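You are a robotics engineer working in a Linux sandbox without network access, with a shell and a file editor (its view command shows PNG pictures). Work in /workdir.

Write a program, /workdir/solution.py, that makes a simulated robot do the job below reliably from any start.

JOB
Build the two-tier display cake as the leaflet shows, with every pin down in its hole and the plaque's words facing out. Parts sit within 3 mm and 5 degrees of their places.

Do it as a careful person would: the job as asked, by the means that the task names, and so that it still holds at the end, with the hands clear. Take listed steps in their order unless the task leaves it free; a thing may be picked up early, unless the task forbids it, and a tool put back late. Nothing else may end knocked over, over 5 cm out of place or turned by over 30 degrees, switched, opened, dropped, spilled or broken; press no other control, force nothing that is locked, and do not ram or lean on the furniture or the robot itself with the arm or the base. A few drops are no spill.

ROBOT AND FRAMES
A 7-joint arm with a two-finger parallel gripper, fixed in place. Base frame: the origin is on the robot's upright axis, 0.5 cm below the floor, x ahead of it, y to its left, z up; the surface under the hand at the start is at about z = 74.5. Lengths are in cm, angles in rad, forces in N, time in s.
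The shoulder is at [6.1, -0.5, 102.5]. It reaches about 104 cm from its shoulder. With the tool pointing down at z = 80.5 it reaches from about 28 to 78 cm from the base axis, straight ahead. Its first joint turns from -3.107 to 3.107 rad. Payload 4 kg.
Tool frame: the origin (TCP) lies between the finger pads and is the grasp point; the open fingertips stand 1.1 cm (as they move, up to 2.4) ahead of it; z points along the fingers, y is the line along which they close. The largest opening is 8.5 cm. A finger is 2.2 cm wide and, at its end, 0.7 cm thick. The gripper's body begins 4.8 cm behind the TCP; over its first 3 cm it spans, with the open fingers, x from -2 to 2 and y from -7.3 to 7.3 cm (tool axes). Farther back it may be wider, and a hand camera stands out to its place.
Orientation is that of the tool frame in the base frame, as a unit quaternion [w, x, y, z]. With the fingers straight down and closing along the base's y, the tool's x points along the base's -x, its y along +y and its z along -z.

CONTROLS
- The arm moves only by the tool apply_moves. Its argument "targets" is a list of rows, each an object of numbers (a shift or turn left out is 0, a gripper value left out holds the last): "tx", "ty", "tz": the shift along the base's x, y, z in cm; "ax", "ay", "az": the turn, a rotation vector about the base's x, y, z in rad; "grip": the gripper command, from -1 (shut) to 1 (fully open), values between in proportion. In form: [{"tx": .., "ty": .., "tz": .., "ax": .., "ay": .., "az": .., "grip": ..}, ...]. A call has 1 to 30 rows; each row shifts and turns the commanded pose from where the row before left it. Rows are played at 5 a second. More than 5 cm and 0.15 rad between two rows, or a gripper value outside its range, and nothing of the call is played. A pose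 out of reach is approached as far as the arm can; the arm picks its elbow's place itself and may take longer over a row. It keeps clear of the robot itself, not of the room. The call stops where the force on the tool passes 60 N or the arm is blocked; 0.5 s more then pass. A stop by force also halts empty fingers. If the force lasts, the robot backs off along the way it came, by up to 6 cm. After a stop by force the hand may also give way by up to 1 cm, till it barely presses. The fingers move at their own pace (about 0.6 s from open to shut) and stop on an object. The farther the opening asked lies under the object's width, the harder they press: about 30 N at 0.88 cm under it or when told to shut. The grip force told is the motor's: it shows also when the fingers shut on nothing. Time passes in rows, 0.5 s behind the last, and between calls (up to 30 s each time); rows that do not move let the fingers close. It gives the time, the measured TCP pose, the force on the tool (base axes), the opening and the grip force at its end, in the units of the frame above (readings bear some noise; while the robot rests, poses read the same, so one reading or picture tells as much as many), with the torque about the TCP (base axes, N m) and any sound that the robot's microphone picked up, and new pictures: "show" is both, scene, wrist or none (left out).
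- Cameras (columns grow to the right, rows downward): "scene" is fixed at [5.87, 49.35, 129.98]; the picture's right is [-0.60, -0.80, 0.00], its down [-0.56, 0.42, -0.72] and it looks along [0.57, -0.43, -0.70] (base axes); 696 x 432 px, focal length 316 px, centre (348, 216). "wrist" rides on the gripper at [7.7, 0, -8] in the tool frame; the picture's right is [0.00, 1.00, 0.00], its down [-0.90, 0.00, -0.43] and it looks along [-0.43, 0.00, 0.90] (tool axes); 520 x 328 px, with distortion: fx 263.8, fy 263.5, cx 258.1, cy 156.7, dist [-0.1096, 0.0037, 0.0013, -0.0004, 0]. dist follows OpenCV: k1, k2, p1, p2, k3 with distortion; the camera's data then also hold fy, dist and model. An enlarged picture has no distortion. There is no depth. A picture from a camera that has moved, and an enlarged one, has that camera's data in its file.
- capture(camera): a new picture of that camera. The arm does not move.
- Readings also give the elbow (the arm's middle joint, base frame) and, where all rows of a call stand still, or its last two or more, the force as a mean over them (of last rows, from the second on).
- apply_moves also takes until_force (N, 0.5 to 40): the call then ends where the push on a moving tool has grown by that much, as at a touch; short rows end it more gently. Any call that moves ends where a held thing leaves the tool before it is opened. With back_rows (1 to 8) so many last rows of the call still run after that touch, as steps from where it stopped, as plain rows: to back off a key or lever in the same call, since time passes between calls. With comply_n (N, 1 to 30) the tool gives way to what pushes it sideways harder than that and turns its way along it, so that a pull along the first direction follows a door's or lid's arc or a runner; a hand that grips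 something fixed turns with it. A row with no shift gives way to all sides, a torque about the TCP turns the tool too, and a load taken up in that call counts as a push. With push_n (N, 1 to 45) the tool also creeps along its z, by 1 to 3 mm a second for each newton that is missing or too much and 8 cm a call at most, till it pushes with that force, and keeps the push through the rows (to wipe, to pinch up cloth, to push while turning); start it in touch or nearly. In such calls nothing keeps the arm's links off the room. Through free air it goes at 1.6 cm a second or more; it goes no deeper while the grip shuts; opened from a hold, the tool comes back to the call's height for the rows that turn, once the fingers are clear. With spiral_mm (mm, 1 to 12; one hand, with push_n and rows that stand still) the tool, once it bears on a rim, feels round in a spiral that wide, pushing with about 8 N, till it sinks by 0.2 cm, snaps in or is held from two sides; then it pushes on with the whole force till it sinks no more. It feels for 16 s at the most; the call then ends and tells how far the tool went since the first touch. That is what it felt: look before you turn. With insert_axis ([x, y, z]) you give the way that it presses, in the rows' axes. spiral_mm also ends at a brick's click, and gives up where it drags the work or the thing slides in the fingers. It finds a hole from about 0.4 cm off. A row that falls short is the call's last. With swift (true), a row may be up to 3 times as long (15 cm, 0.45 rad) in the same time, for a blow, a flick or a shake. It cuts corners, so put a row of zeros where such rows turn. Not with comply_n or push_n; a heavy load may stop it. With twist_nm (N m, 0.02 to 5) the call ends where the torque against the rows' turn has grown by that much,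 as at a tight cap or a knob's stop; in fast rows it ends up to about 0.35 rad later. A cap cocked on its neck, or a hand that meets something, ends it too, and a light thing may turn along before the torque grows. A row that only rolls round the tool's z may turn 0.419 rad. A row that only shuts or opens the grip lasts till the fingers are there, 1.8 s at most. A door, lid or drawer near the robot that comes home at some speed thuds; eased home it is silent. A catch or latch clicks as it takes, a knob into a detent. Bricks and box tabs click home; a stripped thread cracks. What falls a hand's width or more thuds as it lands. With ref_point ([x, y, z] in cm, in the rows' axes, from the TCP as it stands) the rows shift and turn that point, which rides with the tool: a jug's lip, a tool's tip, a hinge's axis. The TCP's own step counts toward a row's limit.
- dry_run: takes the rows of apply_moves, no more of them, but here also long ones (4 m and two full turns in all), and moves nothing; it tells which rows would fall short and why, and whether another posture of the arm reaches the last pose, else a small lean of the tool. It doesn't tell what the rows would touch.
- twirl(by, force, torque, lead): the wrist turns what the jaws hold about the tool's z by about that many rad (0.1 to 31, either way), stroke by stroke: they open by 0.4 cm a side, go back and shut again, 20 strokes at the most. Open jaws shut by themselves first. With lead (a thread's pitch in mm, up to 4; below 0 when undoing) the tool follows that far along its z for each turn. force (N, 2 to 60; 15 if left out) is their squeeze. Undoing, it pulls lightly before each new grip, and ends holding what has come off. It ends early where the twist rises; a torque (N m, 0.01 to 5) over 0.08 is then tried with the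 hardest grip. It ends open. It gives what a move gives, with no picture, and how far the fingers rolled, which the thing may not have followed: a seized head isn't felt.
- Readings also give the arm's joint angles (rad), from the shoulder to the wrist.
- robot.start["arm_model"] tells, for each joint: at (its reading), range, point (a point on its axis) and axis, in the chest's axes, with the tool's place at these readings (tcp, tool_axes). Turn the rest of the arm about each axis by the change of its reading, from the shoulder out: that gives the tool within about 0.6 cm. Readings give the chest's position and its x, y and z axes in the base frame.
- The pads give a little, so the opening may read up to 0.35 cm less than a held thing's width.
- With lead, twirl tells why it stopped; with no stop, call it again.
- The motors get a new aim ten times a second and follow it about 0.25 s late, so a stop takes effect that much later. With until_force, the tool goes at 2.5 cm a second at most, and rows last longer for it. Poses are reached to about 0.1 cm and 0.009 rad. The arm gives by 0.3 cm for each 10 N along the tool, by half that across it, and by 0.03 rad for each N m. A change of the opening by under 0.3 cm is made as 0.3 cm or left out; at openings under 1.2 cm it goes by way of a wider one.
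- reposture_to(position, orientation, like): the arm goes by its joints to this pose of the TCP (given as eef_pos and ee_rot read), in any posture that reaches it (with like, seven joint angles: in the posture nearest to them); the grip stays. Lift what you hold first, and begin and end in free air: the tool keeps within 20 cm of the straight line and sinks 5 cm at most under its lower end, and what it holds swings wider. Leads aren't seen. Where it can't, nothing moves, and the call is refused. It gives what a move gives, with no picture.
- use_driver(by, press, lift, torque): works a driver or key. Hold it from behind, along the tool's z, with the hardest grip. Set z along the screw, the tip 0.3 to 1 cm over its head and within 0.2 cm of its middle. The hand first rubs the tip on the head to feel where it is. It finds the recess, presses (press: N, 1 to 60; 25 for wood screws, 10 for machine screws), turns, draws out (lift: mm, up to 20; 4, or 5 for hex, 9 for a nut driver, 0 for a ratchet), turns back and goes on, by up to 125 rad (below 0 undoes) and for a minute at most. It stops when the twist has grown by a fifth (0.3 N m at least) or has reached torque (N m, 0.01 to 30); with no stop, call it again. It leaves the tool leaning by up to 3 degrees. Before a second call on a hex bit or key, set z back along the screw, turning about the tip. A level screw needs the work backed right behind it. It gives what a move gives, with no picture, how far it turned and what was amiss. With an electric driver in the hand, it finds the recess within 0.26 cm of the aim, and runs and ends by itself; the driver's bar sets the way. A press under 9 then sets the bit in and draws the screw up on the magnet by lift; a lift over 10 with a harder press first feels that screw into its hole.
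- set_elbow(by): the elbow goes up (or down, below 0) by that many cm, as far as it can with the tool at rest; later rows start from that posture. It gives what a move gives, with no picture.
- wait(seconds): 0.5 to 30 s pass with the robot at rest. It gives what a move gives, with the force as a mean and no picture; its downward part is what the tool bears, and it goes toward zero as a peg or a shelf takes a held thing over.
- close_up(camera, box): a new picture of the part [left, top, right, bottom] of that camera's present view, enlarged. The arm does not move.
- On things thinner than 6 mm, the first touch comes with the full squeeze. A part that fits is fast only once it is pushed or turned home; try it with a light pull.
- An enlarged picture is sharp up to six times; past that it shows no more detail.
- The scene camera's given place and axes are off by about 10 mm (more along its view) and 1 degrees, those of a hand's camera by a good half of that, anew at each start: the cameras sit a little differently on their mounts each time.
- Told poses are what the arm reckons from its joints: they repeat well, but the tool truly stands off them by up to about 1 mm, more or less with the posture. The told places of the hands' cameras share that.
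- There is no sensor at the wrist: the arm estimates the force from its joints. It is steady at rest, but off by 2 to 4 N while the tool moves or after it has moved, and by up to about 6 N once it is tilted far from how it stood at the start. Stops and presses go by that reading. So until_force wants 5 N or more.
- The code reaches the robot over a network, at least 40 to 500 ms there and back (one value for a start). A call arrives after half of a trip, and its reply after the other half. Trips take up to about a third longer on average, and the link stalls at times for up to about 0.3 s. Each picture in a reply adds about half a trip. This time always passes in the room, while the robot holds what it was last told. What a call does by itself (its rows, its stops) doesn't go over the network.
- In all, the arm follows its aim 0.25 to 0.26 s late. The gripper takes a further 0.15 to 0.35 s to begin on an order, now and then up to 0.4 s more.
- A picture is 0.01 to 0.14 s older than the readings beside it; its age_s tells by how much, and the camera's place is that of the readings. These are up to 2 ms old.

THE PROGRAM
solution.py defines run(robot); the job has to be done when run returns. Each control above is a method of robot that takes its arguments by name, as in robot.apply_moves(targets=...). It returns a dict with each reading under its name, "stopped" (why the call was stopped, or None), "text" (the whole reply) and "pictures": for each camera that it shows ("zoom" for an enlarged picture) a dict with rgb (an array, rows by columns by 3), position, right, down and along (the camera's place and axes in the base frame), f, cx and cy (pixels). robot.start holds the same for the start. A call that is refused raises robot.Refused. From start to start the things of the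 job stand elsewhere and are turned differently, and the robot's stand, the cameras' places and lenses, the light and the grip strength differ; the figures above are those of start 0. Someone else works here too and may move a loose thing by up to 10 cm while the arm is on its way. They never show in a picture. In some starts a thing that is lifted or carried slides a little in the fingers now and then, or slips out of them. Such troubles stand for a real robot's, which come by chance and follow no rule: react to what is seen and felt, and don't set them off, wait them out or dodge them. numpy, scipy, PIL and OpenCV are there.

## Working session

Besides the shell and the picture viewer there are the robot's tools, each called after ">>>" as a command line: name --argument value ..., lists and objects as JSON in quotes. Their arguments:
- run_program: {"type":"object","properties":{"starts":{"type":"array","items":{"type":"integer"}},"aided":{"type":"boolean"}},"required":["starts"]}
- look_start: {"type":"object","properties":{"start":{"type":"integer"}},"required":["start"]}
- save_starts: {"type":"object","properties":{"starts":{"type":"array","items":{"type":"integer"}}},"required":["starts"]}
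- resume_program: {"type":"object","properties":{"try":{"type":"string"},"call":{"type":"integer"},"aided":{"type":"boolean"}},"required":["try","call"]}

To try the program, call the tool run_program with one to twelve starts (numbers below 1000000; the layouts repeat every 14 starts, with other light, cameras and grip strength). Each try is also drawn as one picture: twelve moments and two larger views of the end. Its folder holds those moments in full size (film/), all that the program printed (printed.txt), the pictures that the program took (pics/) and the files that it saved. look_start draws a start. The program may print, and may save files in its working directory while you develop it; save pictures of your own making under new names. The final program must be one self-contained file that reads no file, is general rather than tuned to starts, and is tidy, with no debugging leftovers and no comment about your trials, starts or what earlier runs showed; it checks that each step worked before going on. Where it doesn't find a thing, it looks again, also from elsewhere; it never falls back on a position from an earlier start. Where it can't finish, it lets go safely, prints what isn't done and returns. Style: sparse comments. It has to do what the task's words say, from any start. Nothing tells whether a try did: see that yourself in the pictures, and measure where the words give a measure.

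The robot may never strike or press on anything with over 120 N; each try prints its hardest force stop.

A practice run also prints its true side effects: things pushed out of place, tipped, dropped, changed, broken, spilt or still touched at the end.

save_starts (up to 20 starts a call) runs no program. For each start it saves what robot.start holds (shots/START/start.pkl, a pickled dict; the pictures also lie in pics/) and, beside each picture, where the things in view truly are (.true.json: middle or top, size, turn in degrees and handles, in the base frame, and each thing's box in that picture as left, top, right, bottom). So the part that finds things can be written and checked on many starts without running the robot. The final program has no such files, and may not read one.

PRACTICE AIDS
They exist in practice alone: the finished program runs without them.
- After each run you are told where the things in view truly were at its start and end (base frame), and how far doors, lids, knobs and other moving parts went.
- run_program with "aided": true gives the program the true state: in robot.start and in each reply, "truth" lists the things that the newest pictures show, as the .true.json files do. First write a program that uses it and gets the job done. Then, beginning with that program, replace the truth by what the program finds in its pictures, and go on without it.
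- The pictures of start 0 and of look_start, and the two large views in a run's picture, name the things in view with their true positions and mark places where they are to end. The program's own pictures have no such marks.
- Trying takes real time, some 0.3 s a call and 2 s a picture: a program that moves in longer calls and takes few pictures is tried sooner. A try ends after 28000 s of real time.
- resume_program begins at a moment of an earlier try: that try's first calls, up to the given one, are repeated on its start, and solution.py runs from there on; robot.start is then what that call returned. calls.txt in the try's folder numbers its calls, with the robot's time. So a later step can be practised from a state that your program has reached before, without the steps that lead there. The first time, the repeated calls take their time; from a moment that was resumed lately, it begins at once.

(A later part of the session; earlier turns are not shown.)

```bash
cd /workdir && cat dev/src/90_*.py dev/src/80_*.py
```

```text
# ---------------------------------------------------------------- handling

SQUEEZE = 0.9
HOVER = 7.0
ON_THE_RIM = PIN_LENGTH + 0.12
PROBES = [[(0, 0)], [(0, 0), (0.27, 0), (-0.27, 0)], [(0.14, 0.24), (0.14, -0.24), (-0.14, -0.24), (-0.14, 0.24)],
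          [(0, 0), (0.52, 0), (-0.52, 0)]]


def way_up(tool):
    """Upward, along the faces of the pads."""
    return unit(UP - tool.y * tool.y[2])


def centred(kind, in_tool, grasp):
    """A part's pose in the tool frame once the pads have pushed it into line."""
    due = grasp.tool.inverse()
    turn = rot(swing(in_tool.z, in_tool.z * [1, 0, 1])) if kind in (PILLAR, CANDLE) else np.eye(3)
    return kind.about(np.where(LEFT > 0, kind.centre(due), kind.centre(in_tool)), turn @ in_tool.R)


class Hand:
    """Takes, carries and sets down one part at a time."""

    def __init__(self, surveyor):
        self.surveyor, self.mover, self.scene = surveyor, surveyor.mover, surveyor.scene
        self.arm, self.camera, self.kin = surveyor.arm, surveyor.camera, surveyor.kin
        self.part = self.grasp = self.as_taken = None
        self.pin_seen = False

    def held_pose(self):
        return self.arm.pose @ self.grasp.tool.inverse()

    def hold(self, part, grasp):
        self.part, self.grasp = part, grasp
        self.arm.load = grasp.tool.inverse().carry(part.kind.points) if part else NOTHING

    def go_above(self, tool, relief):
        stops = self.kin.drawn_in(tool.shifted(outer([4.0, 6.0, 8.0, 11.0], way_up(tool))))
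        roomy = relief.roomy(stops, self.arm.opening, self.arm.load)
        self.mover.travel(stops[roomy.argmax() if roomy.any() else 2], relief)

    def rise(self, heights, way):
        self.arm.play(self.kin.drawn_in(self.arm.pose.shifted(outer(heights, way)), 0.4))

    def grip(self, part, plan):
        arm, kind, tool = self.arm, part.kind, plan.tool
        arm.set_opening(plan.grasp.width + plan.room)
        self.go_above(tool, self.scene.relief())
        above = arm.pose
        try:
            if not arm.slide(tool.shifted(2.5 * way_up(tool)), until_force=12):
                raise Setback(f"something is in the way to a {kind.name}")
            view = self.camera.close(part.centre, kind.reach + 0.7)
            seen = refit(kind, part.pose, [view], [0.1, 0.1, 0.03, 0.005, 0.005, 0.005], sunk=part.pose.z[2] > 0.9)
            if seen is None:
                raise Setback(f"a {kind.name} has been moved")
            shift = kind.centre(seen) - part.centre
            trace("last look", shift @ tool.R)
            part.pose, tool = part.pose.shifted(shift), tool.shifted(shift)
            arm.play(tool.shifted(outer(np.linspace(2.3, 0, 8), way_up(tool))), until_force=8)
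            if norm(arm.pose.p - tool.p) > 0.5:
                raise Setback(f"the fingers did not get down to a {kind.name}")
            if arm.stopped:
                arm.slide(arm.pose.shifted(0.2 * UP))
            narrowest = kind.width(kind.middle) if kind.round else plan.grasp.width
            arm.set_opening(narrowest - SQUEEZE)
            trace("gripped", arm.opening, plan.grasp.width, (arm.pose.p - tool.p) @ tool.R)
            if not narrowest - 0.5 < arm.opening < plan.grasp.width + 0.45:
                arm.set_opening(max(arm.opening, plan.grasp.width) + plan.room)
                raise Setback(f"the fingers missed a {kind.name}")
        except Setback:
            arm.slide(above)
            raise
        self.scene.loose.remove(part)
        in_tool = centred(kind, arm.pose.inverse() @ part.pose, plan.grasp)
        self.hold(part, Grasp(in_tool.inverse(), min(plan.grasp.width, arm.opening + 0.25)))
        self.as_taken, self.pin_seen = self.grasp, False

    def lift(self):
        self.rise([0.3, 0.7, 1.2, 1.8, 2.8, 4.0], UP)

    def has_part(self):
        if self.part and self.arm.slipped:
            self.arm.set_opening(self.grasp.width - SQUEEZE)
        if self.part and self.arm.opening < self.grasp.width - 0.55:
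            self.hold(None, None)
        return self.part is not None

    def check_grasp(self):
        """Sees how the part lies in the fingers now."""
        arm, kind = self.arm, self.part.kind
        if not self.has_part():
            raise Setback(f"a {kind.name} slipped out of the fingers")
        view = self.camera.close(kind.centre(self.held_pose()), kind.reach + 0.5)
        pose = arm.pose @ self.as_taken.tool.inverse()
        seen = refit_held(kind, pose, view)
        trace("in hand", Part(kind, seen or pose), seen and (kind.centre(seen) - kind.centre(pose)) @ arm.pose.R, seen and np.degrees(rotvec(seen.R @ pose.R.T) @ arm.pose.R))
        if seen:
            self.hold(self.part, Grasp(seen.inverse() @ arm.pose, self.grasp.width))
        self.pin_seen |= not kind.round or pin_evidence(kind, self.held_pose()[None], view)[0] > 0.05

    def planner(self):
        return Planner(self.kin, self.scene, self.part, spare=0.4)

    def feel_down(self, pose, start):
        """Lowers the held part to a pose, gently from a height on; gives the height at which it touched."""
        arm, tool, end = self.arm, pose @ self.grasp.tool, -1.0
        above = tool.shifted(max(arm.pose.p[2] - tool.p[2] - 4.5, start + 0.2) * UP)
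        if arm.play([*line(arm.pose, above, 2), *line(above, tool.shifted((start + 0.1) * UP), 2)], until_force=12):
            arm.play(tool.shifted(outer(np.arange(start, end, -0.12), UP)), until_force=6)
        trace("felt", arm.pose.p - tool.p, bool(arm.stopped), "F")
        height = arm.pose.p[2] - tool.p[2]
        if not arm.stopped and height > end + 0.35:
            arm.slide(arm.pose.shifted((height - end) * UP))
            return height + 0.1
        return height if arm.stopped else np.inf

    def press(self, pose):
        """Pushes the held part gently down toward a pose as long as it gives way; gives the height that is left."""
        arm, tool = self.arm, pose @ self.grasp.tool
        for _ in range(6):
            height = arm.pose.p[2]
            arm.slide(Pose(at_height(tool.p, height - (0.5 if self.part.kind is CANDLE else 0.65)), tool.R), 0.2)
            trace("press", arm.pose.p - tool.p, "F")
            if height - arm.pose.p[2] < 0.1:
                break
        return arm.pose.p[2] - tool.p[2]

    def let_go(self):
        arm = self.arm
        arm.set_opening(max(arm.opening, self.grasp.width) + RELEASE_ROOM)
        self.hold(None, None)
        self.rise([0.4, 1.0, 1.8, 2.8, 4.2, 6.0], way_up(arm.pose))

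    def put_down(self, first_choice):
        kind, planner = self.part.kind, self.planner()
        for rest in planner.places_to_put_down(self.grasp, first_choice):
            self.go_above(rest @ self.grasp.tool, planner.relief)
            if self.feel_down(rest, 0.7 if rest.z[2] < 0.9 else PIN_LENGTH + 0.5) < 0.72:
                self.scene.loose.insert(0, Part(kind, rest))
                return self.let_go()
            self.lift()
            self.check_grasp()
        raise Setback(f"there is no place to put a {kind.name} down")

    def see_cake(self, relief):
        """Checks the cake's place from above a seat; the small cake hides it there, so that is moved to each side."""
        above, views = self.arm.pose, [self.camera.wide()]
        if self.part.kind is SMALL_CAKE:
            for side in (-1, 1):
                with suppress(Setback):
                    self.mover.travel(self.kin.drawn_in(above.shifted(side * 11 * above.y + 3 * UP)), relief)
                    views.append(self.camera.wide())
            self.mover.travel(above, relief)
        return self.scene.track_cake(views)

    def hover(self, seat, turn):
        """Brings the part over its seat and looks at both; gives the pose that the part is to take."""
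        scene, kind = self.scene, self.part.kind
        for looked_around in (False, True):
            planner = self.planner()
            cost, turned = planner.seating((scene.pose_of(seat) @ Pose(R=rot_z(turn)))[None], self.grasp[None])
            if cost.min() == np.inf:
                raise Setback(f"a {kind.name} cannot be seated as it is held")
            on_cake = scene.cake.inverse() @ turned[0, 0]
            above = (turned[0, 0] @ self.grasp.tool).shifted((HOVER - min(seat.place[2], 0)) * UP)
            self.mover.travel(self.kin.drawn_in(above), planner.relief)
            if self.see_cake(planner.relief) or looked_around:
                self.check_grasp()
                return scene.cake @ on_cake
            if kind is SMALL_CAKE:  # it would swing in the fingers while the hand looks around
                raise Setback("the large cake has been moved")
            self.surveyor.find_cake_again()

    def find_hidden_pins(self, seat):
        """The turn in which the small cake's pins, set a little aside, meet the pillars' rims; and at what height."""
        found = []
        for turn in rad([0, 60]):
            found.append((self.feel_down(self.hover(seat, turn) @ Pose(R=rot_z(rad(13.5))), PIN_LENGTH + 0.6), turn))
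            self.lift()
            if found[-1][0] == np.inf:
                raise Setback("the small cake finds no pillars under it")
            if found[-1][0] > 0.8:
                break
        return max(found)

    def insert(self, seat):
        """Feels for the seat's hole with the pin, at first where it is seen and then around that place."""
        arm, kind = self.arm, self.part.kind
        rim, turn = self.find_hidden_pins(seat) if kind is SMALL_CAKE else (ON_THE_RIM, 0.0)
        for offsets in PROBES:
            seen = self.hover(seat, turn)
            if not self.pin_seen:
                raise Setback(f"the pin of a {kind.name} does not point down")
            across = unit(at_height(arm.pose.y, 0))
            for goal in seen.shifted(offsets @ np.array([np.cross(UP, across), across])):
                depth = rim - self.feel_down(goal, rim + 0.4)
                if depth > (-0.3 if kind is CANDLE else 0.2):
                    depth = rim - self.press(goal)
                if depth > (0.25 if kind is CANDLE else 0.58):  # a candle that sticks would lift the small cake
                    return self.leave(seat, goal)
                if depth < -0.5:
                    break
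                arm.slide(arm.pose.shifted((0.55 + max(depth, 0)) * UP), 0.4)
            self.lift()
        raise Setback(f"a {kind.name} does not go into its seat")

    def leave(self, seat, goal):
        """Lets the part go in its seat and sees whether it is home."""
        kind = self.part.kind
        self.let_go()
        view = self.camera.close(kind.centre(goal), kind.reach + 0.7)
        pose = refit(kind, goal, [view], [0.05, 0.05, 0.2, 0.01, 0.01, 0.01], sunk=True)
        seat.filled = pose is not None and self.scene.is_home(seat, pose)
        trace("seated", seat.filled, Part(kind, goal), pose and pose.p - goal.p)
        if not seat.filled:
            self.scene.loose.insert(0, Part(kind, goal))


# ---------------------------------------------------------------- the job

class Builder:
    """Works through the leaflet."""

    def __init__(self, surveyor):
        self.surveyor, self.scene, self.hand = surveyor, surveyor.scene, Hand(surveyor)

    def plan(self, part, seats):
        plan = Planner(self.surveyor.kin, self.scene, part).plan(seats)
        if plan.cost > 8:
            tight = Planner(self.surveyor.kin, self.scene, part, spare=0.6).plan(seats)
            plan = tight if tight.cost + 3 < plan.cost else plan
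        trace("plan", plan)
        return plan

    def advance(self, seats):
        """Takes one part a step closer to one of some empty seats of its kind."""
        scene, hand, kind = self.scene, self.hand, seats[0].kind
        part = next((part for part in scene.loose if part.kind is kind), None)
        if part is None:
            raise Setback(f"no loose {kind.name} is in sight")
        self.surveyor.measure(part)
        scene.loose.remove(part)
        seat = scene.seat_under(kind, part.pose)
        if seat and scene.is_home(seat, part.pose):
            seat.filled = True
            return
        scene.loose.append(part)
        plan = self.plan(part, [seat] if seat else seats)
        if plan.cost == np.inf:
            seat, (part, plan) = None, self.obstacle_beside(part, seats)
        hand.grip(part, plan)
        if seat:
            goal = Pose(scene.pose_of(seat).p, rot(swing(part.pose.z, UP)) @ part.pose.R)
            hand.press(goal)
            return hand.leave(seat, goal)
        hand.lift()
        hand.check_grasp()
        if plan.seat:
            return hand.insert(plan.seat)
        hand.put_down(plan.rest)

    def obstacle_beside(self, part, seats):
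        """A neighbour of a part that can be moved away, with the plan for that."""
        for other in sorted(self.scene.loose, key=lambda other: flat_distance(other.centre, part.centre)):
            if other is not part and flat_distance(other.centre, part.centre) < 7 + other.kind.reach:
                self.surveyor.measure(other)
                if (plan := self.plan(other, seats if other.kind is part.kind else [])).cost < np.inf:
                    return other, plan
        raise Setback(f"a {part.kind.name} cannot be gripped where it lies")

    def recover(self):
        if self.hand.has_part():
            self.hand.put_down(self.hand.part.pose)
        self.surveyor.survey()

    def fill(self, kind):
        seats, setback = [seat for seat in self.scene.seats if seat.kind is kind], None
        for _ in range(8 + 5 * len(seats)):
            empty = [seat for seat in seats if not seat.filled]
            if not empty:
                return
            try:
                if setback:
                    self.recover()
                setback = self.advance(empty)
            except Setback as error:
                setback = error
                trace("SETBACK", error)
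        raise Setback(setback or f"a {kind.name} could not be seated")

    def undone(self):
        return [seat for seat in self.scene.seats if not seat.filled]

    def build(self):
        for _ in range(3):
            for kind in dict.fromkeys(seat.kind for seat in self.undone()):
                self.fill(kind)
            self.surveyor.inspect()
            if not self.undone():
                return

    def withdraw(self):
        """Sets down whatever is still held and takes the hand away from the cake."""
        hand, scene = self.hand, self.scene
        with suppress(Setback):
            if hand.has_part():
                hand.put_down(hand.part.pose)
        for spot in scene.open_spots(None, hand.kin.shoulder):
            with suppress(Setback):
                above = Pose(spot + 24 * UP, rot_z(bearing(spot - hand.kin.shoulder)) @ TOOL_DOWN)
                hand.mover.travel(hand.kin.drawn_in(above), scene.relief())
                if hand.has_part():
                    hand.arm.slide(Pose(spot, above.R), 0.4, until_force=6)
                    hand.let_go()
                return


def run(robot):
    arm = Arm(robot)
    surveyor = Surveyor(Mover(arm, Camera(robot, arm), Kinematics(robot.start)))
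    try:
        surveyor.set_up(View(robot.start["pictures"]["scene"], Mount()))
    except Setback as error:
        return print(f"Nothing is done: {error}.")
    trace("scene", surveyor)
    builder = Builder(surveyor)
    try:
        builder.build()
    except Setback as error:
        print(f"Stopped: {error}.")
    finally:
        builder.withdraw()
    missing = ", ".join(seat.kind.name for seat in builder.undone())
    print(f"Not in place: {missing}." if missing else "The cake is built.")
# ---------------------------------------------------------------- choosing grasps

STEEPEST_LEAN = rad(66)
RELEASE_ROOM = 0.8
HOP_COST = 2.0


@dataclass
class Grasp:
    """The tool's pose in a part's frame, the part's width there, and a cost; or arrays of these."""
    tool: Pose
    width: np.ndarray
    cost: np.ndarray = 0.0

    def __getitem__(self, index):
        return Grasp(self.tool[index], np.asarray(self.width)[index], np.asarray(self.cost)[index])


def fruit_between_pads(kind, tool, depth, off):
    """Where, in a tool's axes, the pads meet a fruit and how wide it is there: by its body, or else end to end."""
    for points in (kind.body.points, kind.points):
        across = tool.inverse().carry(points)
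        ends = across[[across[:, 1].argmin(), across[:, 1].argmax()]]
        middle, (aside, width, deeper) = np.r_[ends.mean(0)[:2], ends[:, 2].max()], np.ptp(ends, axis=0)
        x, y, z = (tool.inverse().carry(outer(np.linspace(-PIN_LENGTH, 0, 13), UP)) - middle).T
        pin_in_the_way = (abs(y) > width / 2) & (abs(x - off) < 1.45) & (z < depth + 0.35)
        if aside / 2 + abs(off) < 0.85 and np.hypot(aside, deeper) < 0.33 * width and not pin_in_the_way.any():
            return middle, width
    return None, 0


def grasp_at(kind, grip, spot, angle, skew, side):
    """One grasp of a part, or None if the pads would not hold it."""
    depth, off = spot[0], spot[1] * np.copysign(1, np.sin(2 * angle))
    tool = Pose(grip.height * UP, rot_z(side) @ rot(skew * AHEAD) @ rot(angle * LEFT) @ TOOL_DOWN)
    middle, width = np.zeros(3), kind.width(grip.height)
    if kind.round:
        middle, width = fruit_between_pads(kind, tool, depth, off)
    if middle is None:
        return None
    tool = tool @ Pose(middle + [off, 0, depth - finger_tip(width)])
    return tool, round(width, 1), grip.cost + abs(skew) + 0.7 * max(1 - depth, 0) + abs(off)


@lru_cache(maxsize=None)
def grasps_of(kind):
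    sides = circle(2) if kind is PLAQUE else circle(24)[:24 // kind.symmetry]
    found = [grasp_at(kind, grip, *choice) for grip in kind.grips
             for choice in product(grip.spots, rad(grip.angles), rad(grip.skews), sides)]
    tools, widths, costs = zip(*filter(None, found))
    return Grasp(Pose.gather(tools), np.array(widths), np.array(costs))


@dataclass
class Plan:
    """How to take a part, and either the seat it goes into or where it is put down for a new grasp."""
    cost: float
    tool: Pose = None
    grasp: Grasp = None
    room: float = 0.0
    seat: Seat = None
    rest: Pose = None


def cheapest(plans):
    return min(plans, key=lambda plan: plan.cost, default=Plan(np.inf))


class Planner:
    """Weighs the ways of handling one part among everything else on the table."""

    def __init__(self, kinematics, scene, part, spare=1.0):
        self.kin, self.scene, self.part, self.kind = kinematics, scene, part, part.kind
        self.relief = scene.relief(part, spare)

    def access(self, poses, grasps, room, lift=2.5):
        """For poses of the part and grasps: the least cost over the part's symmetric turns, and its pose so turned."""
        turned = poses[:, None] @ Pose(R=rot_z(circle(self.kind.symmetry)))
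        up = turned.R[..., 2, :]
        lean, slant = np.arccos(np.clip(-up @ grasps.tool.z.T, -1, 1)), abs(up @ grasps.tool.y.T)
        cost = np.full(lean.shape, np.inf)
        for width in np.unique(grasps.width):
            options = np.argwhere((lean < STEEPEST_LEAN) & (slant < 0.27) & (grasps.width == width))
            for first in range(0, len(options), 1000):
                i, j, k = options[first:first + 1000].T
                tools = turned[i, j] @ grasps.tool[k]
                way = tools, tools.shifted(lift * UP), self.kin.drawn_in(tools.shifted((lift + 5) * UP), 1.5)
                slack = np.min([self.kin.slack(stop) for stop in way], 0)
                reached = slack > 0.13 * self.relief.spare - 0.1
                cost[i[reached], j[reached], k[reached]] = (ramp(slack[reached], 0.3, 0)
                                                            + 0.6 * self.relief.crowding(tools[reached], width, room))
        cost += 0.6 * lean ** 2 + 2.5 * slant
        return cost.min(1), turned[np.arange(len(cost))[:, None], cost.argmin(1)]

    def seating(self, poses, grasps):
        """As access, for seats. The camera should see the pin; a fruit may be let go with it most of the way in."""
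        rise = 0.45 * self.kind.round * UP
        cost, turned = self.access(poses.shifted(rise), grasps, RELEASE_ROOM, 7.5 if self.kind is PLAQUE else 2.5)
        pin_angle = np.arcsin(-grasps.tool.x[:, 2]) + (0 if self.kind.round else rad(20))
        return cost + 0.5 * ramp(pin_angle, rad(25), rad(5)) + 3 * ramp(pin_angle, rad(9), 0), turned.shifted(-rise)

    def rests(self):
        """For each of the best places to put the part down, the poses in which it can rest there."""
        scene, kind = self.scene, self.kind
        if kind is PLAQUE:
            return [scene.plaque_stand @ Pose(R=rot_z(circle(2)))] if scene.plaque_stand else []
        return [Pose.gather([kind.resting(spot, circle(12), tilt) for tilt in kind.rests])
                for spot in scene.open_spots(self.part, self.kin.shoulder)]

    def plan(self, seats):
        """The best way to take the part on toward one of the seats, or just out of the way if there are none."""
        kind, grasps, pose = self.kind, grasps_of(self.kind), self.part.pose
        if kind.symmetry == 24:
            pose = Pose(pose.p, rot_z(bearing(pose.z)) @ rot(angle_between(pose.z, UP) * LEFT))
        (wide, wide_pose), (narrow, narrow_pose) = (self.access(pose[None], grasps, room) for room in (1.3, 0.6))
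        taking = np.minimum(wide[0], narrow[0] + 0.5) + grasps.cost

        def with_grasp(k, further_cost, **goal):
            turned, room = (wide_pose, 1.3) if wide[0, k] < narrow[0, k] + 0.5 else (narrow_pose, 0.6)
            return Plan(taking[k] + further_cost, turned[0, k] @ grasps.tool[k], grasps[k], room, **goal)

        final = np.flatnonzero((abs(grasps.tool.y[:, 2]) < 0.2) & (grasps.tool.z[:, 2] < -0.45))
        seating = np.full((1, len(final)), np.inf)
        if seats:
            seating = self.seating(Pose.gather([self.scene.pose_of(seat) for seat in seats]), grasps[final])[0]
        best = cheapest(with_grasp(k, cost, seat=seat) for seat, costs in zip(seats, seating) for k, cost in zip(final, costs))
        usable = np.array([k for k in np.argsort(taking)[:120] if taking[k] < np.inf], int)
        for number, rests in enumerate(self.rests() if len(usable) else []):
            if best.cost < HOP_COST + 2.0 + 0.7 * number:
                break
            way = flat_distance(kind.centre(rests), kind.centre(pose))
            retaking = self.access(rests.shifted(-0.12 * kind.round * UP), grasps[final], 1.5)[0]
            onward = np.minimum((retaking + grasps.cost[final] + seating.min(0)).min(1), 7.0)
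            onward += 0.2 * (np.roll(onward, -12) - onward)  # it may tip over into its next rest
            unchanged = (way < 4) & (rests.z @ pose.z > 0.9) & ((rests.x @ pose.x > 0) | (kind is not PLAQUE))
            onward += np.where(unchanged, np.inf, 0.7 * angle_between(rests.z, UP) + 0.01 * way)
            further = HOP_COST + self.access(rests, grasps[usable], RELEASE_ROOM)[0] + onward[:, None]
            i, k = np.unravel_index(np.argmin(further + taking[usable]), further.shape)
            best = cheapest([best, with_grasp(usable[k], further[i, k], rest=rests[i])])
        return best

    def places_to_put_down(self, grasp, first_choice):
        for rests in [first_choice[None]] + self.rests():
            cost, turned = self.access(rests.shifted(0.15 * UP), grasp[None], RELEASE_ROOM)
            if cost.min() < np.inf:
                yield turned[np.argmin(cost[:, 0] + angle_between(rests.z, UP)), 0]
```

```bash
cd /workdir && cat dev/lib.py dev/x_dev.py dev/x_drop.py dev/t_ly.py dev/seg.sh dev/ed.py dev/build.sh
```

```text
import sys,glob,time,os; sys.path.insert(0,'/workdir/dev')
from show import load
from mont import mont
exec(compile(''.join(open(f).read() for f in sorted(glob.glob('/workdir/dev/src/*.py'))),'/workdir/dev/all.py','exec'))
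open('/workdir/dev/all.py','w').write(''.join(open(f).read() for f in sorted(glob.glob('/workdir/dev/src/*.py'))))
np.set_printoptions(precision=2,suppress=True,linewidth=200)
class Run:
    def __init__(s,name):
        s.dir=glob.glob(f'/workdir/runs/{name}')[0]; s.L=load(os.path.basename(s.dir)+'/'); s.M=Mount(); s.casts={}
        s.on_tool=Pose(np.array([7.75,0,-8.12]),rot([-.348,-.349,1.542]))
        if os.path.exists(s.dir+'/cal.npy'):
            x=np.load(s.dir+'/cal.npy'); s.M.set(x[:6]); s.cake=Pose(x[6:9],rot_z(x[9])); s.table=x[8]-7.8; s.casts={'wrist':x[10:13],'zoom':x[13:16]}; s.on_tool=Pose(x[16:19],rot(x[19:22]))
    def view(s,i):
        l=s.L[i]; v=View(l[1],s.M,s.casts.get('wrist' if 'dist' in l[1] else 'zoom'),opening=l[4]); v.tool=v.told@s.on_tool.inverse(); v.truth=l[5]; v.tag=l[0]; return v
def bgr(v): return np.ascontiguousarray(v.picture['rgb'][...,::-1])
def mark(im,px,c=(255,0,255),r=2):
    for p in np.reshape(px,(-1,2)): cv2.circle(im,(int(p[0]*16),int(p[1]*16)),int(r*16),c,-1 if r<3 else 1,cv2.LINE_AA,4)
    return im
def out(ims,cols,scale=1,name='a'): mont(ims,f'/workdir/dev/{name}.png',cols,scale)
if os.path.exists('/workdir/dev/a.png'): os.remove('/workdir/dev/a.png')
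def overlay(kind,pose,v,reach=.1,crop=None):
    im=bgr(v)
    if pose is not None:
        P,N,num,E,w=find_edges(kind,pose,v,reach); mark(im,v.project(pose.carry(P)),(255,0,255),1.2); mark(im,E[w>.5],(0,255,255),.8)
    if crop and pose is not None:
        c=v.project(kind.centre(pose)); k=crop/2/(kind.reach*1.15*v.scale(kind.centre(pose)))
        im=cv2.warpAffine(im,np.array([[k,0,crop/2-k*c[0]],[0,k,crop/2-k*c[1]]]),(crop,crop))
    elif crop: im=cv2.resize(im[:,96:424],(crop,crop))
    return im
def tilt(p): return round(float(np.degrees(np.arccos(np.clip(p.z[2],-1,1)))),1)
def learn(make,x0,cases,rounds=4,sig=.3):
    """cases: list of [pose, views]; fits shape parameters by tangent planes"""
    x=np.array(x0,float)
    for it in range(rounds):
        kind=make(x); obs=[]
        for ci,c in enumerate(cases):
            for v in c[1]:
                P,N,num,E,w=find_edges(kind,c[0],v,.22 if it<2 else .12); T=N@[[0,1],[-1,0]]
                n=unit(np.cross(v.ray(E-T),v.ray(E+T))); n*=np.sign(dot(n,v.ray(E+N)-v.ray(E)))[:,None]; obs.append((ci,v.origin,n,num,w))
        nx=len(x); nc=len(cases)
        def res(z):
            k=make(z[:nx]); o=[]; D=z[nx:nx+6*nc].reshape(-1,6); S=z[nx+6*nc:].reshape(-1,3)
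            for (ci,O,n,num,w),s in zip(obs,S):
                p=Pose(cases[ci][0].p+D[ci,:3],rot(D[ci,3:])@cases[ci][0].R)
                for j,pc in enumerate(k.pieces): o.append(((p.carry(pc.points)-O+s)@n[num==j].T).max(0)*w[num==j])
            return np.concatenate(o+[(z[:nx]-x0)*.03/sig,D.ravel()*.03,S.ravel()*1.5])
        r=least_squares(res,np.r_[x,np.zeros(6*nc+3*len(obs))],loss='cauchy',f_scale=.03,diff_step=None,max_nfev=15); x=r.x[:nx]; D=r.x[nx:nx+6*nc].reshape(-1,6)
        for c,d in zip(cases,D): c[0]=Pose(c[0].p+d[:3],rot(d[3:])@c[0].R)
    print(x.round(3).tolist(),np.median(abs(r.fun)).round(4),[(c[0].p,tilt(c[0])) for c in cases]); return make(x)
def trace(*a): pass
def fplan(a):
    if a.cost==np.inf: return 'NONE'
    g=a.grasp.tool
    return f"cost {a.cost:.2f} lean {180-tilt(a.tool):.0f} gamma {np.degrees(np.arctan2(-g.x[2],-g.z[2])):.0f} skew {np.degrees(np.arcsin(g.y[2])):.0f} gc {a.grasp.cost:.2f} room {a.room} "+(f'seat {a.seat.place}' if a.seat else f'HOP {a.rest.p} tilt {tilt(a.rest)}')
import pickle
KINDS={k.name:k for k in (PLAQUE,STRAWBERRY,GREEN_BALL,ORANGE_BALL,PILLAR,CANDLE,SMALL_CAKE)}
def states(r):
    if not hasattr(r,'S'): r.S,r.start=pickle.load(open(r.dir+'/state.pkl','rb')); r.kin=Kinematics(r.start)
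    return r.S
def scene_at(r,n,tag=None):
    S=[s for s in states(r) if s['n']<=n]; s=[s for s in S if tag in(None,s['tag'])][-1]; m=[x['maps'] for x in S if x['maps']][-1]
    sc=Scene(Pose(*S[0]['cake']),s['leaflet'] and Pose(*s['leaflet'])); sc.cake=Pose(*s['cake'])
    sc.racks,sc.furniture,b=[cv2.imdecode(x,0)/8. for x in m[1]]; sc.bare=b>0; sc.known_top=m[2]
    for seat,f in zip(sc.seats,s['filled']): seat.filled=f
    sc.loose=[Part(KINDS[k],Pose(*p),me) for k,p,me in s['loose']]; return sc,s
def layout(n):
    d=pickle.load(open('/workdir/dev/scenes.pkl','rb'))[n]; sc=Scene(Pose(*d['cake']),Pose(*d['leaflet']))
    sc.racks,sc.furniture,b=[cv2.imdecode(x,0)/8. for x in d['maps']]; sc.bare=b>0; sc.known_top=d['top']
    sc.loose=[Part(KINDS[k],Pose(*p),me) for k,p,me in d['loose']]; return sc
def KIN():
    return Kinematics(pickle.load(open('/workdir/runs/018_start36/state.pkl','rb'))[1])


import pickle, time, sys, traceback
MAXSB=3; SB=[]
class Abort(BaseException): pass
LOG=[]; SPY=[None]; STATE=[]; SV=[None]; CONS=sys.stdout
np.set_printoptions(precision=2,suppress=True,linewidth=200)
class Spy:
    def __init__(s,robot):
        s.r=robot; s.start=robot.start; s.Refused=robot.Refused; s.n=0; s.opening=robot.start['gripper_width']; s.truth=robot.start.get('truth'); s.t=0; s.last=robot.start
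        for k,p in robot.start['pictures'].items(): s.keep('start_'+k,p)
    def keep(s,tag,p):
        q=dict(p); q['rgb']=cv2.imencode('.png',p['rgb'])[1]; LOG.append((tag,q,s.n,None,s.opening,s.truth))
    def __getattr__(s,name):
        def f(**k):
            try: r=getattr(s.r,name)(**k)
            except s.Refused as e: trace('REFUSED',name,str(e)[:150]); raise
            s.n+=1; s.opening=r.get('gripper_width',s.opening); s.t=r.get('t',s.t)
            if 'ft_force' in r: s.last=r
            if name in('reposture_to','set_elbow'): trace(name,np.array(r['joint angles']))
            if r.get('stopped') and (k.get('until_force',0)!=6 or 'left' in r['stopped']): trace('STOP',r['stopped'][:150],r.get('eef_pos'),'F')
            for l in r.get('text','').split('\n'):
                if 'sound' in l.lower() or 'heard' in l.lower(): trace('SOUND',l[:150])
            for p in (r.get('pictures') or {}).values():
                s.truth=r.get('truth'); s.keep('/'.join(x.name for x in traceback.extract_stack()[-4:-1]),p); p['index']=len(LOG)-1
            return r
        return f
TNAME={'strawberry':'wax strawberry','pillar':'cake pillar','candle':'birthday candle','small cake':'small display cake','plaque':'plaque'}
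TMID={'strawberry':.95,'pillar':1.9,'candle':2.15,'small cake':3.7,'plaque':.95}
def xtilt(p): return round(float(np.degrees(angle_between(p.z,UP))),1)
def xfmt(a):
    if isinstance(a,str) and a=='F': return 'F'+str(np.array(SPY[0].last['ft_force']).round(1))
    if isinstance(a,Part):
        s=f'{a.kind.name} {a.centre} tilt {xtilt(a.pose)}'; c=a.pose.p+a.pose.z*TMID.get(a.kind.name,.7)
        T=[t for t in (SPY[0].truth or []) if TNAME.get(a.kind.name,a.kind.name) in t['name'] and 'centre' in t]
        if T:
            t=min(T,key=lambda t:norm(t['centre']-c)); s+=f" <true {np.array(t['centre'])-c} tilt {t.get('tilt')}>"
        return s
    if isinstance(a,Plan):
        if a.cost==np.inf: return 'NONE'
        g=a.grasp.tool
        return f"cost {a.cost:.2f} lean {180-xtilt(a.tool):.0f} gamma {np.degrees(np.arctan2(-g.x[2],-g.z[2])):.0f} skew {np.degrees(np.arcsin(g.y[2])):.0f} gc {a.grasp.cost:.2f} room {a.room} "+(f'seat {a.seat.place}' if a.seat else f'HOP {a.rest.p} tilt {xtilt(a.rest)}')
    if isinstance(a,Surveyor):
        SV[0]=a; return f'{a.scene.cake.p} {np.degrees(bearing(a.scene.cake.x)):.1f} '+'; '.join(f'{p.kind.name[:5]}{p.centre.round(1)}' for p in a.scene.loose)
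    return str(a)
def trace(*a):
    s=f'[{SPY[0].n} p{len(LOG)-1} t{SPY[0].t:.0f}] '+' '.join(xfmt(x) for x in a); print(s,flush=True)
    if a[0] in('SETBACK','END'): print(s[:160],file=CONS)
    if a[0]=='SETBACK':
        SB.append(sum(s.filled for s in SV[0].scene.seats))
        if SB.count(SB[-1])>=MAXSB: raise Abort
    if SV[0] and a[0] in('scene','plan','SETBACK','in hand','track','measured','seated','END','stock'):
        sc=SV[0].scene; P=lambda p:p and (p.p,p.R); c=SV[0].camera
        STATE.append(dict(tag=a[0],n=SPY[0].n,pic=len(LOG)-1,cake=P(sc.cake),table=sc.table,leaflet=P(sc.leaflet),filled=[s.filled for s in sc.seats],loose=[(p.kind.name,P(p.pose),p.measured) for p in sc.loose],
            part=[(x.kind.name,P(x.pose)) for x in a if isinstance(x,Part)],arm=(P(SV[0].arm.pose),SV[0].arm.joints,SV[0].arm.opening,SV[0].arm.load),
            maps=(sc.chart.corner,[cv2.imencode('.png',(m*8.).astype(np.uint8))[1] for m in(sc.racks,sc.furniture,sc.bare)],list(sc.known_top)) if a[0] in('scene','stock') else None))
        if a[0]=='scene': np.save('cal.npy',np.r_[c.mount.shift,rotvec(c.mount.turn),sc.cake.p,bearing(sc.cake.x),c.casts['wrist'],c.casts['zoom'],c.on_tool.p,rotvec(c.on_tool.R)])
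xrun=run
def run(robot):
    sys.stdout=open('out.txt','w'); SPY[0]=robot=Spy(robot); t=time.time()
    try: xrun(robot)
    except Abort: pass
    except Exception: traceback.print_exc(file=sys.stdout); print(traceback.format_exc()[-300:],file=CONS)
    trace('END',SV[0] and sum(s.filled for s in SV[0].scene.seats),'real',round(time.time()-t),'cpu',round(time.process_time()))
    pickle.dump(LOG,open('log.pkl','wb')); pickle.dump((STATE,{k:v for k,v in robot.start.items() if k!='pictures'}),open('state.pkl','wb')); sys.stdout.flush()

# practice only: let parts fall to exercise the recovery
DROPS={'plaque':[1],'pillar':[1],'candle':[1,3,5,7]}; ONLY=(PLAQUE,PILLAR,SMALL_CAKE,CANDLE); MAXSB=5; LIFTS={}
Builder.undone=lambda self:[s for s in self.scene.seats if not s.filled and s.kind in ONLY]
xfill=Builder.fill
def fill(self,kind):
    global ONLY
    try: xfill(self,kind)
    except Abort:
        if kind is not PLAQUE: raise
        ONLY=ONLY[1:]; SB.clear(); self.recover()
Builder.fill=fill
xgrip=Hand.grip
def grip(self,part,plan):
    xgrip(self,part,plan); n=LIFTS[part.kind.name]=LIFTS.get(part.kind.name,0)+1
    if n in DROPS.get(part.kind.name,[]) and part.pose.z[2]>.9 and flat_distance(part.centre,self.scene.cake.p)>13:
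        self.lift(); self.arm.slide(self.arm.pose.shifted(np.array([1.,.5*n,2.]))); self.arm.set_opening(self.grasp.width+.8); self.arm.set_opening(self.grasp.width-.9); trace('DROPPED')
Hand.grip=grip
from lib import *
import re
kn=sys.argv[2]; k=KINDS[kn]
for d in sorted(glob.glob('/workdir/runs/'+sys.argv[1])):
    r=Run(os.path.basename(d)); S=states(r); print(d[-11:]); prev=None
    for j,s in enumerate(S):
        if s['tag']=='stock':
            nxt=next((x for x in S[j+1:] if x['tag'] in('measured','SETBACK')),None)
            todo=[x.kind for f,x in zip(s['filled'],leaflet_steps()) if not f and not x.kind.round]
            if not nxt or (k is CANDLE and SMALL_CAKE in todo) or (k is PLAQUE and (todo[0] is not k or s['n']>300)): continue
            T={tuple(t['centre']):t for i in range(s['pic']-17,s['pic']+1) for t in r.L[i][5] or [] if 'birthday '+kn in t['name'] and t['tilt']>20}
            F=[k.centre(Pose(*q)) for n,q,m in s['loose'] if n==kn]; F=[f for f in F if abs(f[2]-r.table-5.4)>.01]
            z=np.array([0,0,r.table]); f=lambda p:str((p-z).round(1)).replace('[ ','[').replace('  ',' ')
            tt=' '.join(f(np.array(c))+str(t['tilt']) for c,t in T.items())
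            print(' ',s['n'],'T',tt if tt!=prev else '=','F',*map(f,F),nxt['tag'][:3]); prev=tt
#!/bin/bash
# seg.sh 017/28 from to [regex]
awk -v a=$2 -v b=$3 '{n=substr($1,2)+0; if(n>=a&&n<=b)print}' /workdir/runs/${1/\//_start}/out.txt | grep -E "${4:-.}" | sed -E 's/ melon ball//; s/ t[0-9]+\]/]/; s/\[ +/[/g; s/ +/ /g; s/ \]/]/g; s/(^|[[ -])0\./\1./g' | cut -c1-${W:-170}
def sub(p,a,b,c=1):
    import glob
    p=glob.glob('/workdir/dev/src/'+p+'*')[0]; s=open(p).read(); assert a in s,(p,a); open(p,'w').write(s.replace(a,b) if c==0 else s.replace(a,b,c))
def cut(p,a,b,new):
    "replace from marker a up to (not including) marker b"
    import glob
    p=glob.glob('/workdir/dev/src/'+p+'*')[0]; s=open(p).read(); i=s.index(a); j=s.index(b,i+1) if b else len(s); open(p,'w').write(s[:i]+new+s[j:])
#!/bin/bash
# build.sh [extra files]  -> solution.py
cd /workdir; cat dev/src/*.py "$@" > solution.py; python3 -m py_compile solution.py && wc -l solution.py
```

```bash
cd /workdir && cat dev/src/20_*.py; dev/seg.sh 023/37 860 880; dev/seg.sh 023/44 820 842; dev/seg.sh 023/48 670 683
```

```text
# ---------------------------------------------------------------- arm

TOOL_DOWN = np.diag([1.0, -1.0, -1.0])
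FULL_OPENING = 8.5


class Kinematics:
    """Predicts what the arm can reach and how its joints follow a path."""

    def __init__(self, start):
        model = start["arm_model"]
        origin, axes = np.array(start["chest position"]), np.array(start["chest axes"])
        self.zero = np.array(model["at"])
        self.limits = np.array(model["range"])
        self.points = origin + np.array(model["point"]) @ axes
        self.axes = unit(np.array(model["axis"]) @ axes)
        self.tcp = origin + np.array(model["tcp"]) @ axes
        self.tool = (np.array(model["tool_axes"]) @ axes).T
        self.shoulder = at_height(self.points[0], self.points[1, 2])
        self.upper = norm(self.points[3] - self.points[1])
        self.fore = norm(self.points[5] - self.points[3])
        self.hand = norm(self.tcp - self.points[5])

    def forward(self, joints):
        turn, shift, points, axes = np.eye(3), np.zeros(3), [], []
        for point, axis, step in zip(self.points, self.axes, rot(self.axes * (joints - self.zero)[:, None])):
            points.append(turn @ point + shift)
            axes.append(turn @ axis)
            shift = shift + turn @ (point - step @ point)
            turn = turn @ step
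        return Pose(turn @ self.tcp + shift, turn @ self.tool), np.array(points), np.array(axes)

    def follow(self, joints, path):
        """Joint angles at the end of a path, or None if a joint runs out or the elbow sinks."""
        for aim in path:
            for _ in range(3):
                tool, points, axes = self.forward(joints)
                J = np.vstack([np.cross(axes, tool.p - points).T / 100, axes.T])
                error = np.r_[(aim.p - tool.p) / 100, rotvec(aim.R @ tool.R.T)]
                joints = joints + J.T @ np.linalg.solve(J @ J.T + 1e-5 * np.eye(6), error)
            slack = np.minimum(joints - self.limits[:, 0], self.limits[:, 1] - joints).min()
            if slack < 0.02 or norm(error) > 0.004 or joints[5] < 0.1 or points[3, 2] < self.shoulder[2] - 8:
                return None
        return joints

    def posture(self, pose):
        """The elbow-up arm at poses: shoulder to wrist, shoulder to elbow, and the wrist's three angles."""
        span = pose.p - self.hand * pose.z - self.shoulder
        length = norm(span, axis=-1, keepdims=True)
        along = span / length
        cos = np.clip((self.upper ** 2 + length ** 2 - self.fore ** 2) / (2 * self.upper * length), -1, 1)
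        elbow = self.upper * (along * cos + unit(UP - along * along[..., 2:]) * np.sqrt(1 - cos ** 2))
        hinge = unit(np.cross(span - elbow, pose.z))
        outward = np.cross(pose.z, hinge)
        return (span, elbow, angle_between(hinge, np.cross(UP, along)), angle_between(span - elbow, pose.z),
                np.arctan2(dot(pose.y, outward), dot(pose.x, outward)))

    def slack(self, pose):
        """How far poses lie inside the working range; below 0 they are outside."""
        span, elbow, forearm_roll, bend, hand_roll = self.posture(pose)
        length = norm(span, axis=-1)
        return np.min([(self.upper + self.fore - 1.0 - length) / 15, (length - 27) / 15,
                       (dot(elbow, heading(bearing(span))) - 4) / 15, bend - 0.3, self.limits[5, 1] - 0.1 - bend,
                       2.3 - forearm_roll, 0.6 * (2.9 - abs(hand_roll)), 2.2 - abs(bearing(span))], axis=0)

    def drawn_in(self, pose, margin=0.7):
        """Poses, moved toward the robot if they lie beyond its reach."""
        span = self.posture(pose)[0]
        most = np.sqrt(np.maximum((self.upper + self.fore - margin) ** 2 - span[..., 2:] ** 2, 1))
        level = at_height(span, 0)
        return pose.shifted(-unit(level) * np.maximum(norm(level, axis=-1, keepdims=True) - most, 0))

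    def split(self, pose):
        """A pose as azimuth, radius, height, lean (two values) and twist about the tool."""
        azimuth = bearing(pose.p - self.shoulder)
        local = rot_z(-azimuth) @ pose.R
        lean = swing(-UP, local[:, 2])
        roll = self.posture(pose)[4]
        twist = roll + wrap(bearing((rot(-lean) @ local)[:, 0]) - roll)
        return np.array([azimuth, flat_distance(pose.p, self.shoulder), pose.p[2], lean[0], lean[1], twist])

    def join(self, values):
        azimuth, radius, z, lean_x, lean_y, twist = np.asarray(values, float).T
        return Pose(at_height(self.shoulder + radius[..., None] * heading(azimuth), z),
                    rot_z(azimuth) @ rot(np.stack([lean_x, lean_y, 0 * z], -1)) @ rot_z(twist) @ TOOL_DOWN)

    def arc(self, a, b, fineness=1):
        """Poses from one split pose to another, one for each row."""
        change = np.abs(b - a)
        length = norm([change[0] * max(a[1], b[1]), change[1], change[2]])
        count = int(fineness * max(length / 4.0, (change[0] + norm(change[3:5]) + change[5]) / 0.14)) + 1
        return self.join(np.linspace(a, b, count + 1)[1:])

    def tidy_joints(self, pose):
        """Joint angles for a pose with the elbow up and no joint wound up."""
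        joints = np.array([0, 0.5, 0, 1.4, 0, 1.2, 0])
        goal = self.split(pose)
        joints[0] = wrap(goal[0] - self.split(self.forward(joints)[0])[0]) / self.axes[0, 2]
        reached = self.follow(joints, self.arc(self.split(self.forward(joints)[0]), goal))
        return joints if reached is None else reached


def line(start, end, step=3.0):
    """Poses on the straight way between two poses, one for each row."""
    shift, turn = end.p - start.p, rotvec(end.R @ start.R.T)
    count = int(max(norm(shift) / step, norm(turn) / 0.145)) + 1
    share = np.arange(1, count + 1)[:, None] / count
    return Pose(start.p + share * shift, rot(share * turn) @ start.R)


class Arm:
    """Plays poses on the robot and keeps its latest readings; load outlines what it holds, in the tool frame."""

    def __init__(self, robot):
        self.robot, self.load, self.slipped = robot, NOTHING, False
        self.note(robot.start)

    def note(self, reply):
        self.pose = Pose(reply["eef_pos"], Rotation.from_quat(np.roll(reply["ee_rot"], -1)).as_matrix())
        self.joints = np.array(reply["joint angles"], float)
        self.opening = reply["gripper_width"]
        self.stopped = reply.get("stopped")
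        self.slipped |= "left the tool" in (self.stopped or "")

    def play(self, path, **options):
        """Moves through the poses; false if the robot stopped on the way."""
        path = list(path)
        for first in range(0, len(path), 28):
            poses = list(line(self.pose, path[first], 4.8)) + path[first + 1:first + 28]
            rows = [dict(zip(("tx", "ty", "tz", "ax", "ay", "az"), np.r_[b.p - a.p, rotvec(b.R @ a.R.T)].tolist()))
                    for a, b in zip([self.pose] + poses, poses)]
            try:
                self.note(self.robot.apply_moves(targets=rows[:30], **options))
            except self.robot.Refused as refusal:
                raise Setback(f"a move was refused ({refusal})") from refusal
            if self.stopped or norm(self.pose.p - poses[-1].p) > 1.0:
                return False
        return True

    def slide(self, goal, step=2.0, **options):
        return self.play(line(self.pose, goal, step), **options)

    def set_opening(self, width):
        grip = float(np.clip(2 * width / FULL_OPENING - 1, -1, 1))
        self.note(self.robot.apply_moves(targets=[{"grip": grip}] * 3))
        self.slipped = False

    def reposture(self, pose, joints):
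        orientation = np.roll(Rotation.from_matrix(pose.R).as_quat(), 1)
        self.note(self.robot.reposture_to(position=pose.p.tolist(), orientation=orientation.tolist(),
                                          like=joints.tolist()))

    def raise_elbow(self):
        with suppress(self.robot.Refused):
            self.note(self.robot.set_elbow(by=20))


[873 p366] stock [53.44 15.86 82.51] -177.1 candl[-2.9 28.1 80.1]; candl[40.8 -27.6 80.1]; candl[42.6 3.9 75.3]; orang[35.1 28.1 76.1]; straw[28.3 36.6 76.1]; green[35.1 
[876 p367] SETBACK the arm stopped on its way (None)
[833 p331] stock [42.8 46.79 81.21] -160.8 candl[-3.5 27.1 78.8]; candl[7.5 32.8 78.8]; candl[59.7 11.1 78.8]; orang[37.5 27.6 74.8]; straw[14.2 47.3 74.8]; green[27. 49.
[834 p331] set_elbow [1.56 .66 -1.32 1.79 1.35 .74 -1.07]
[837 p332] set_elbow [1.4 .25 -.19 2.21 -.26 .79 .94]
[838 p332] SETBACK the arm stopped on its way (None)
[839 p332] SETBACK the arm stopped on its way (None)
[841 p332] END 8 real 1099 cpu 187
[680 p281] stock [45.78 52.33 81.22] 35.3 candl[-12.3 21.1 78.8]; candl[47. 21.1 78.8]; candl[49.7 17.3 78.8]; candl[52.5 13.8 78.8]; orang[11.5 52.6 74.8]; green[25.2 48
[681 p281] SETBACK the arm stopped on its way (None)
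[682 p281] set_elbow [1.23 .34 -.88 2.19 .04 .75 .17]
```

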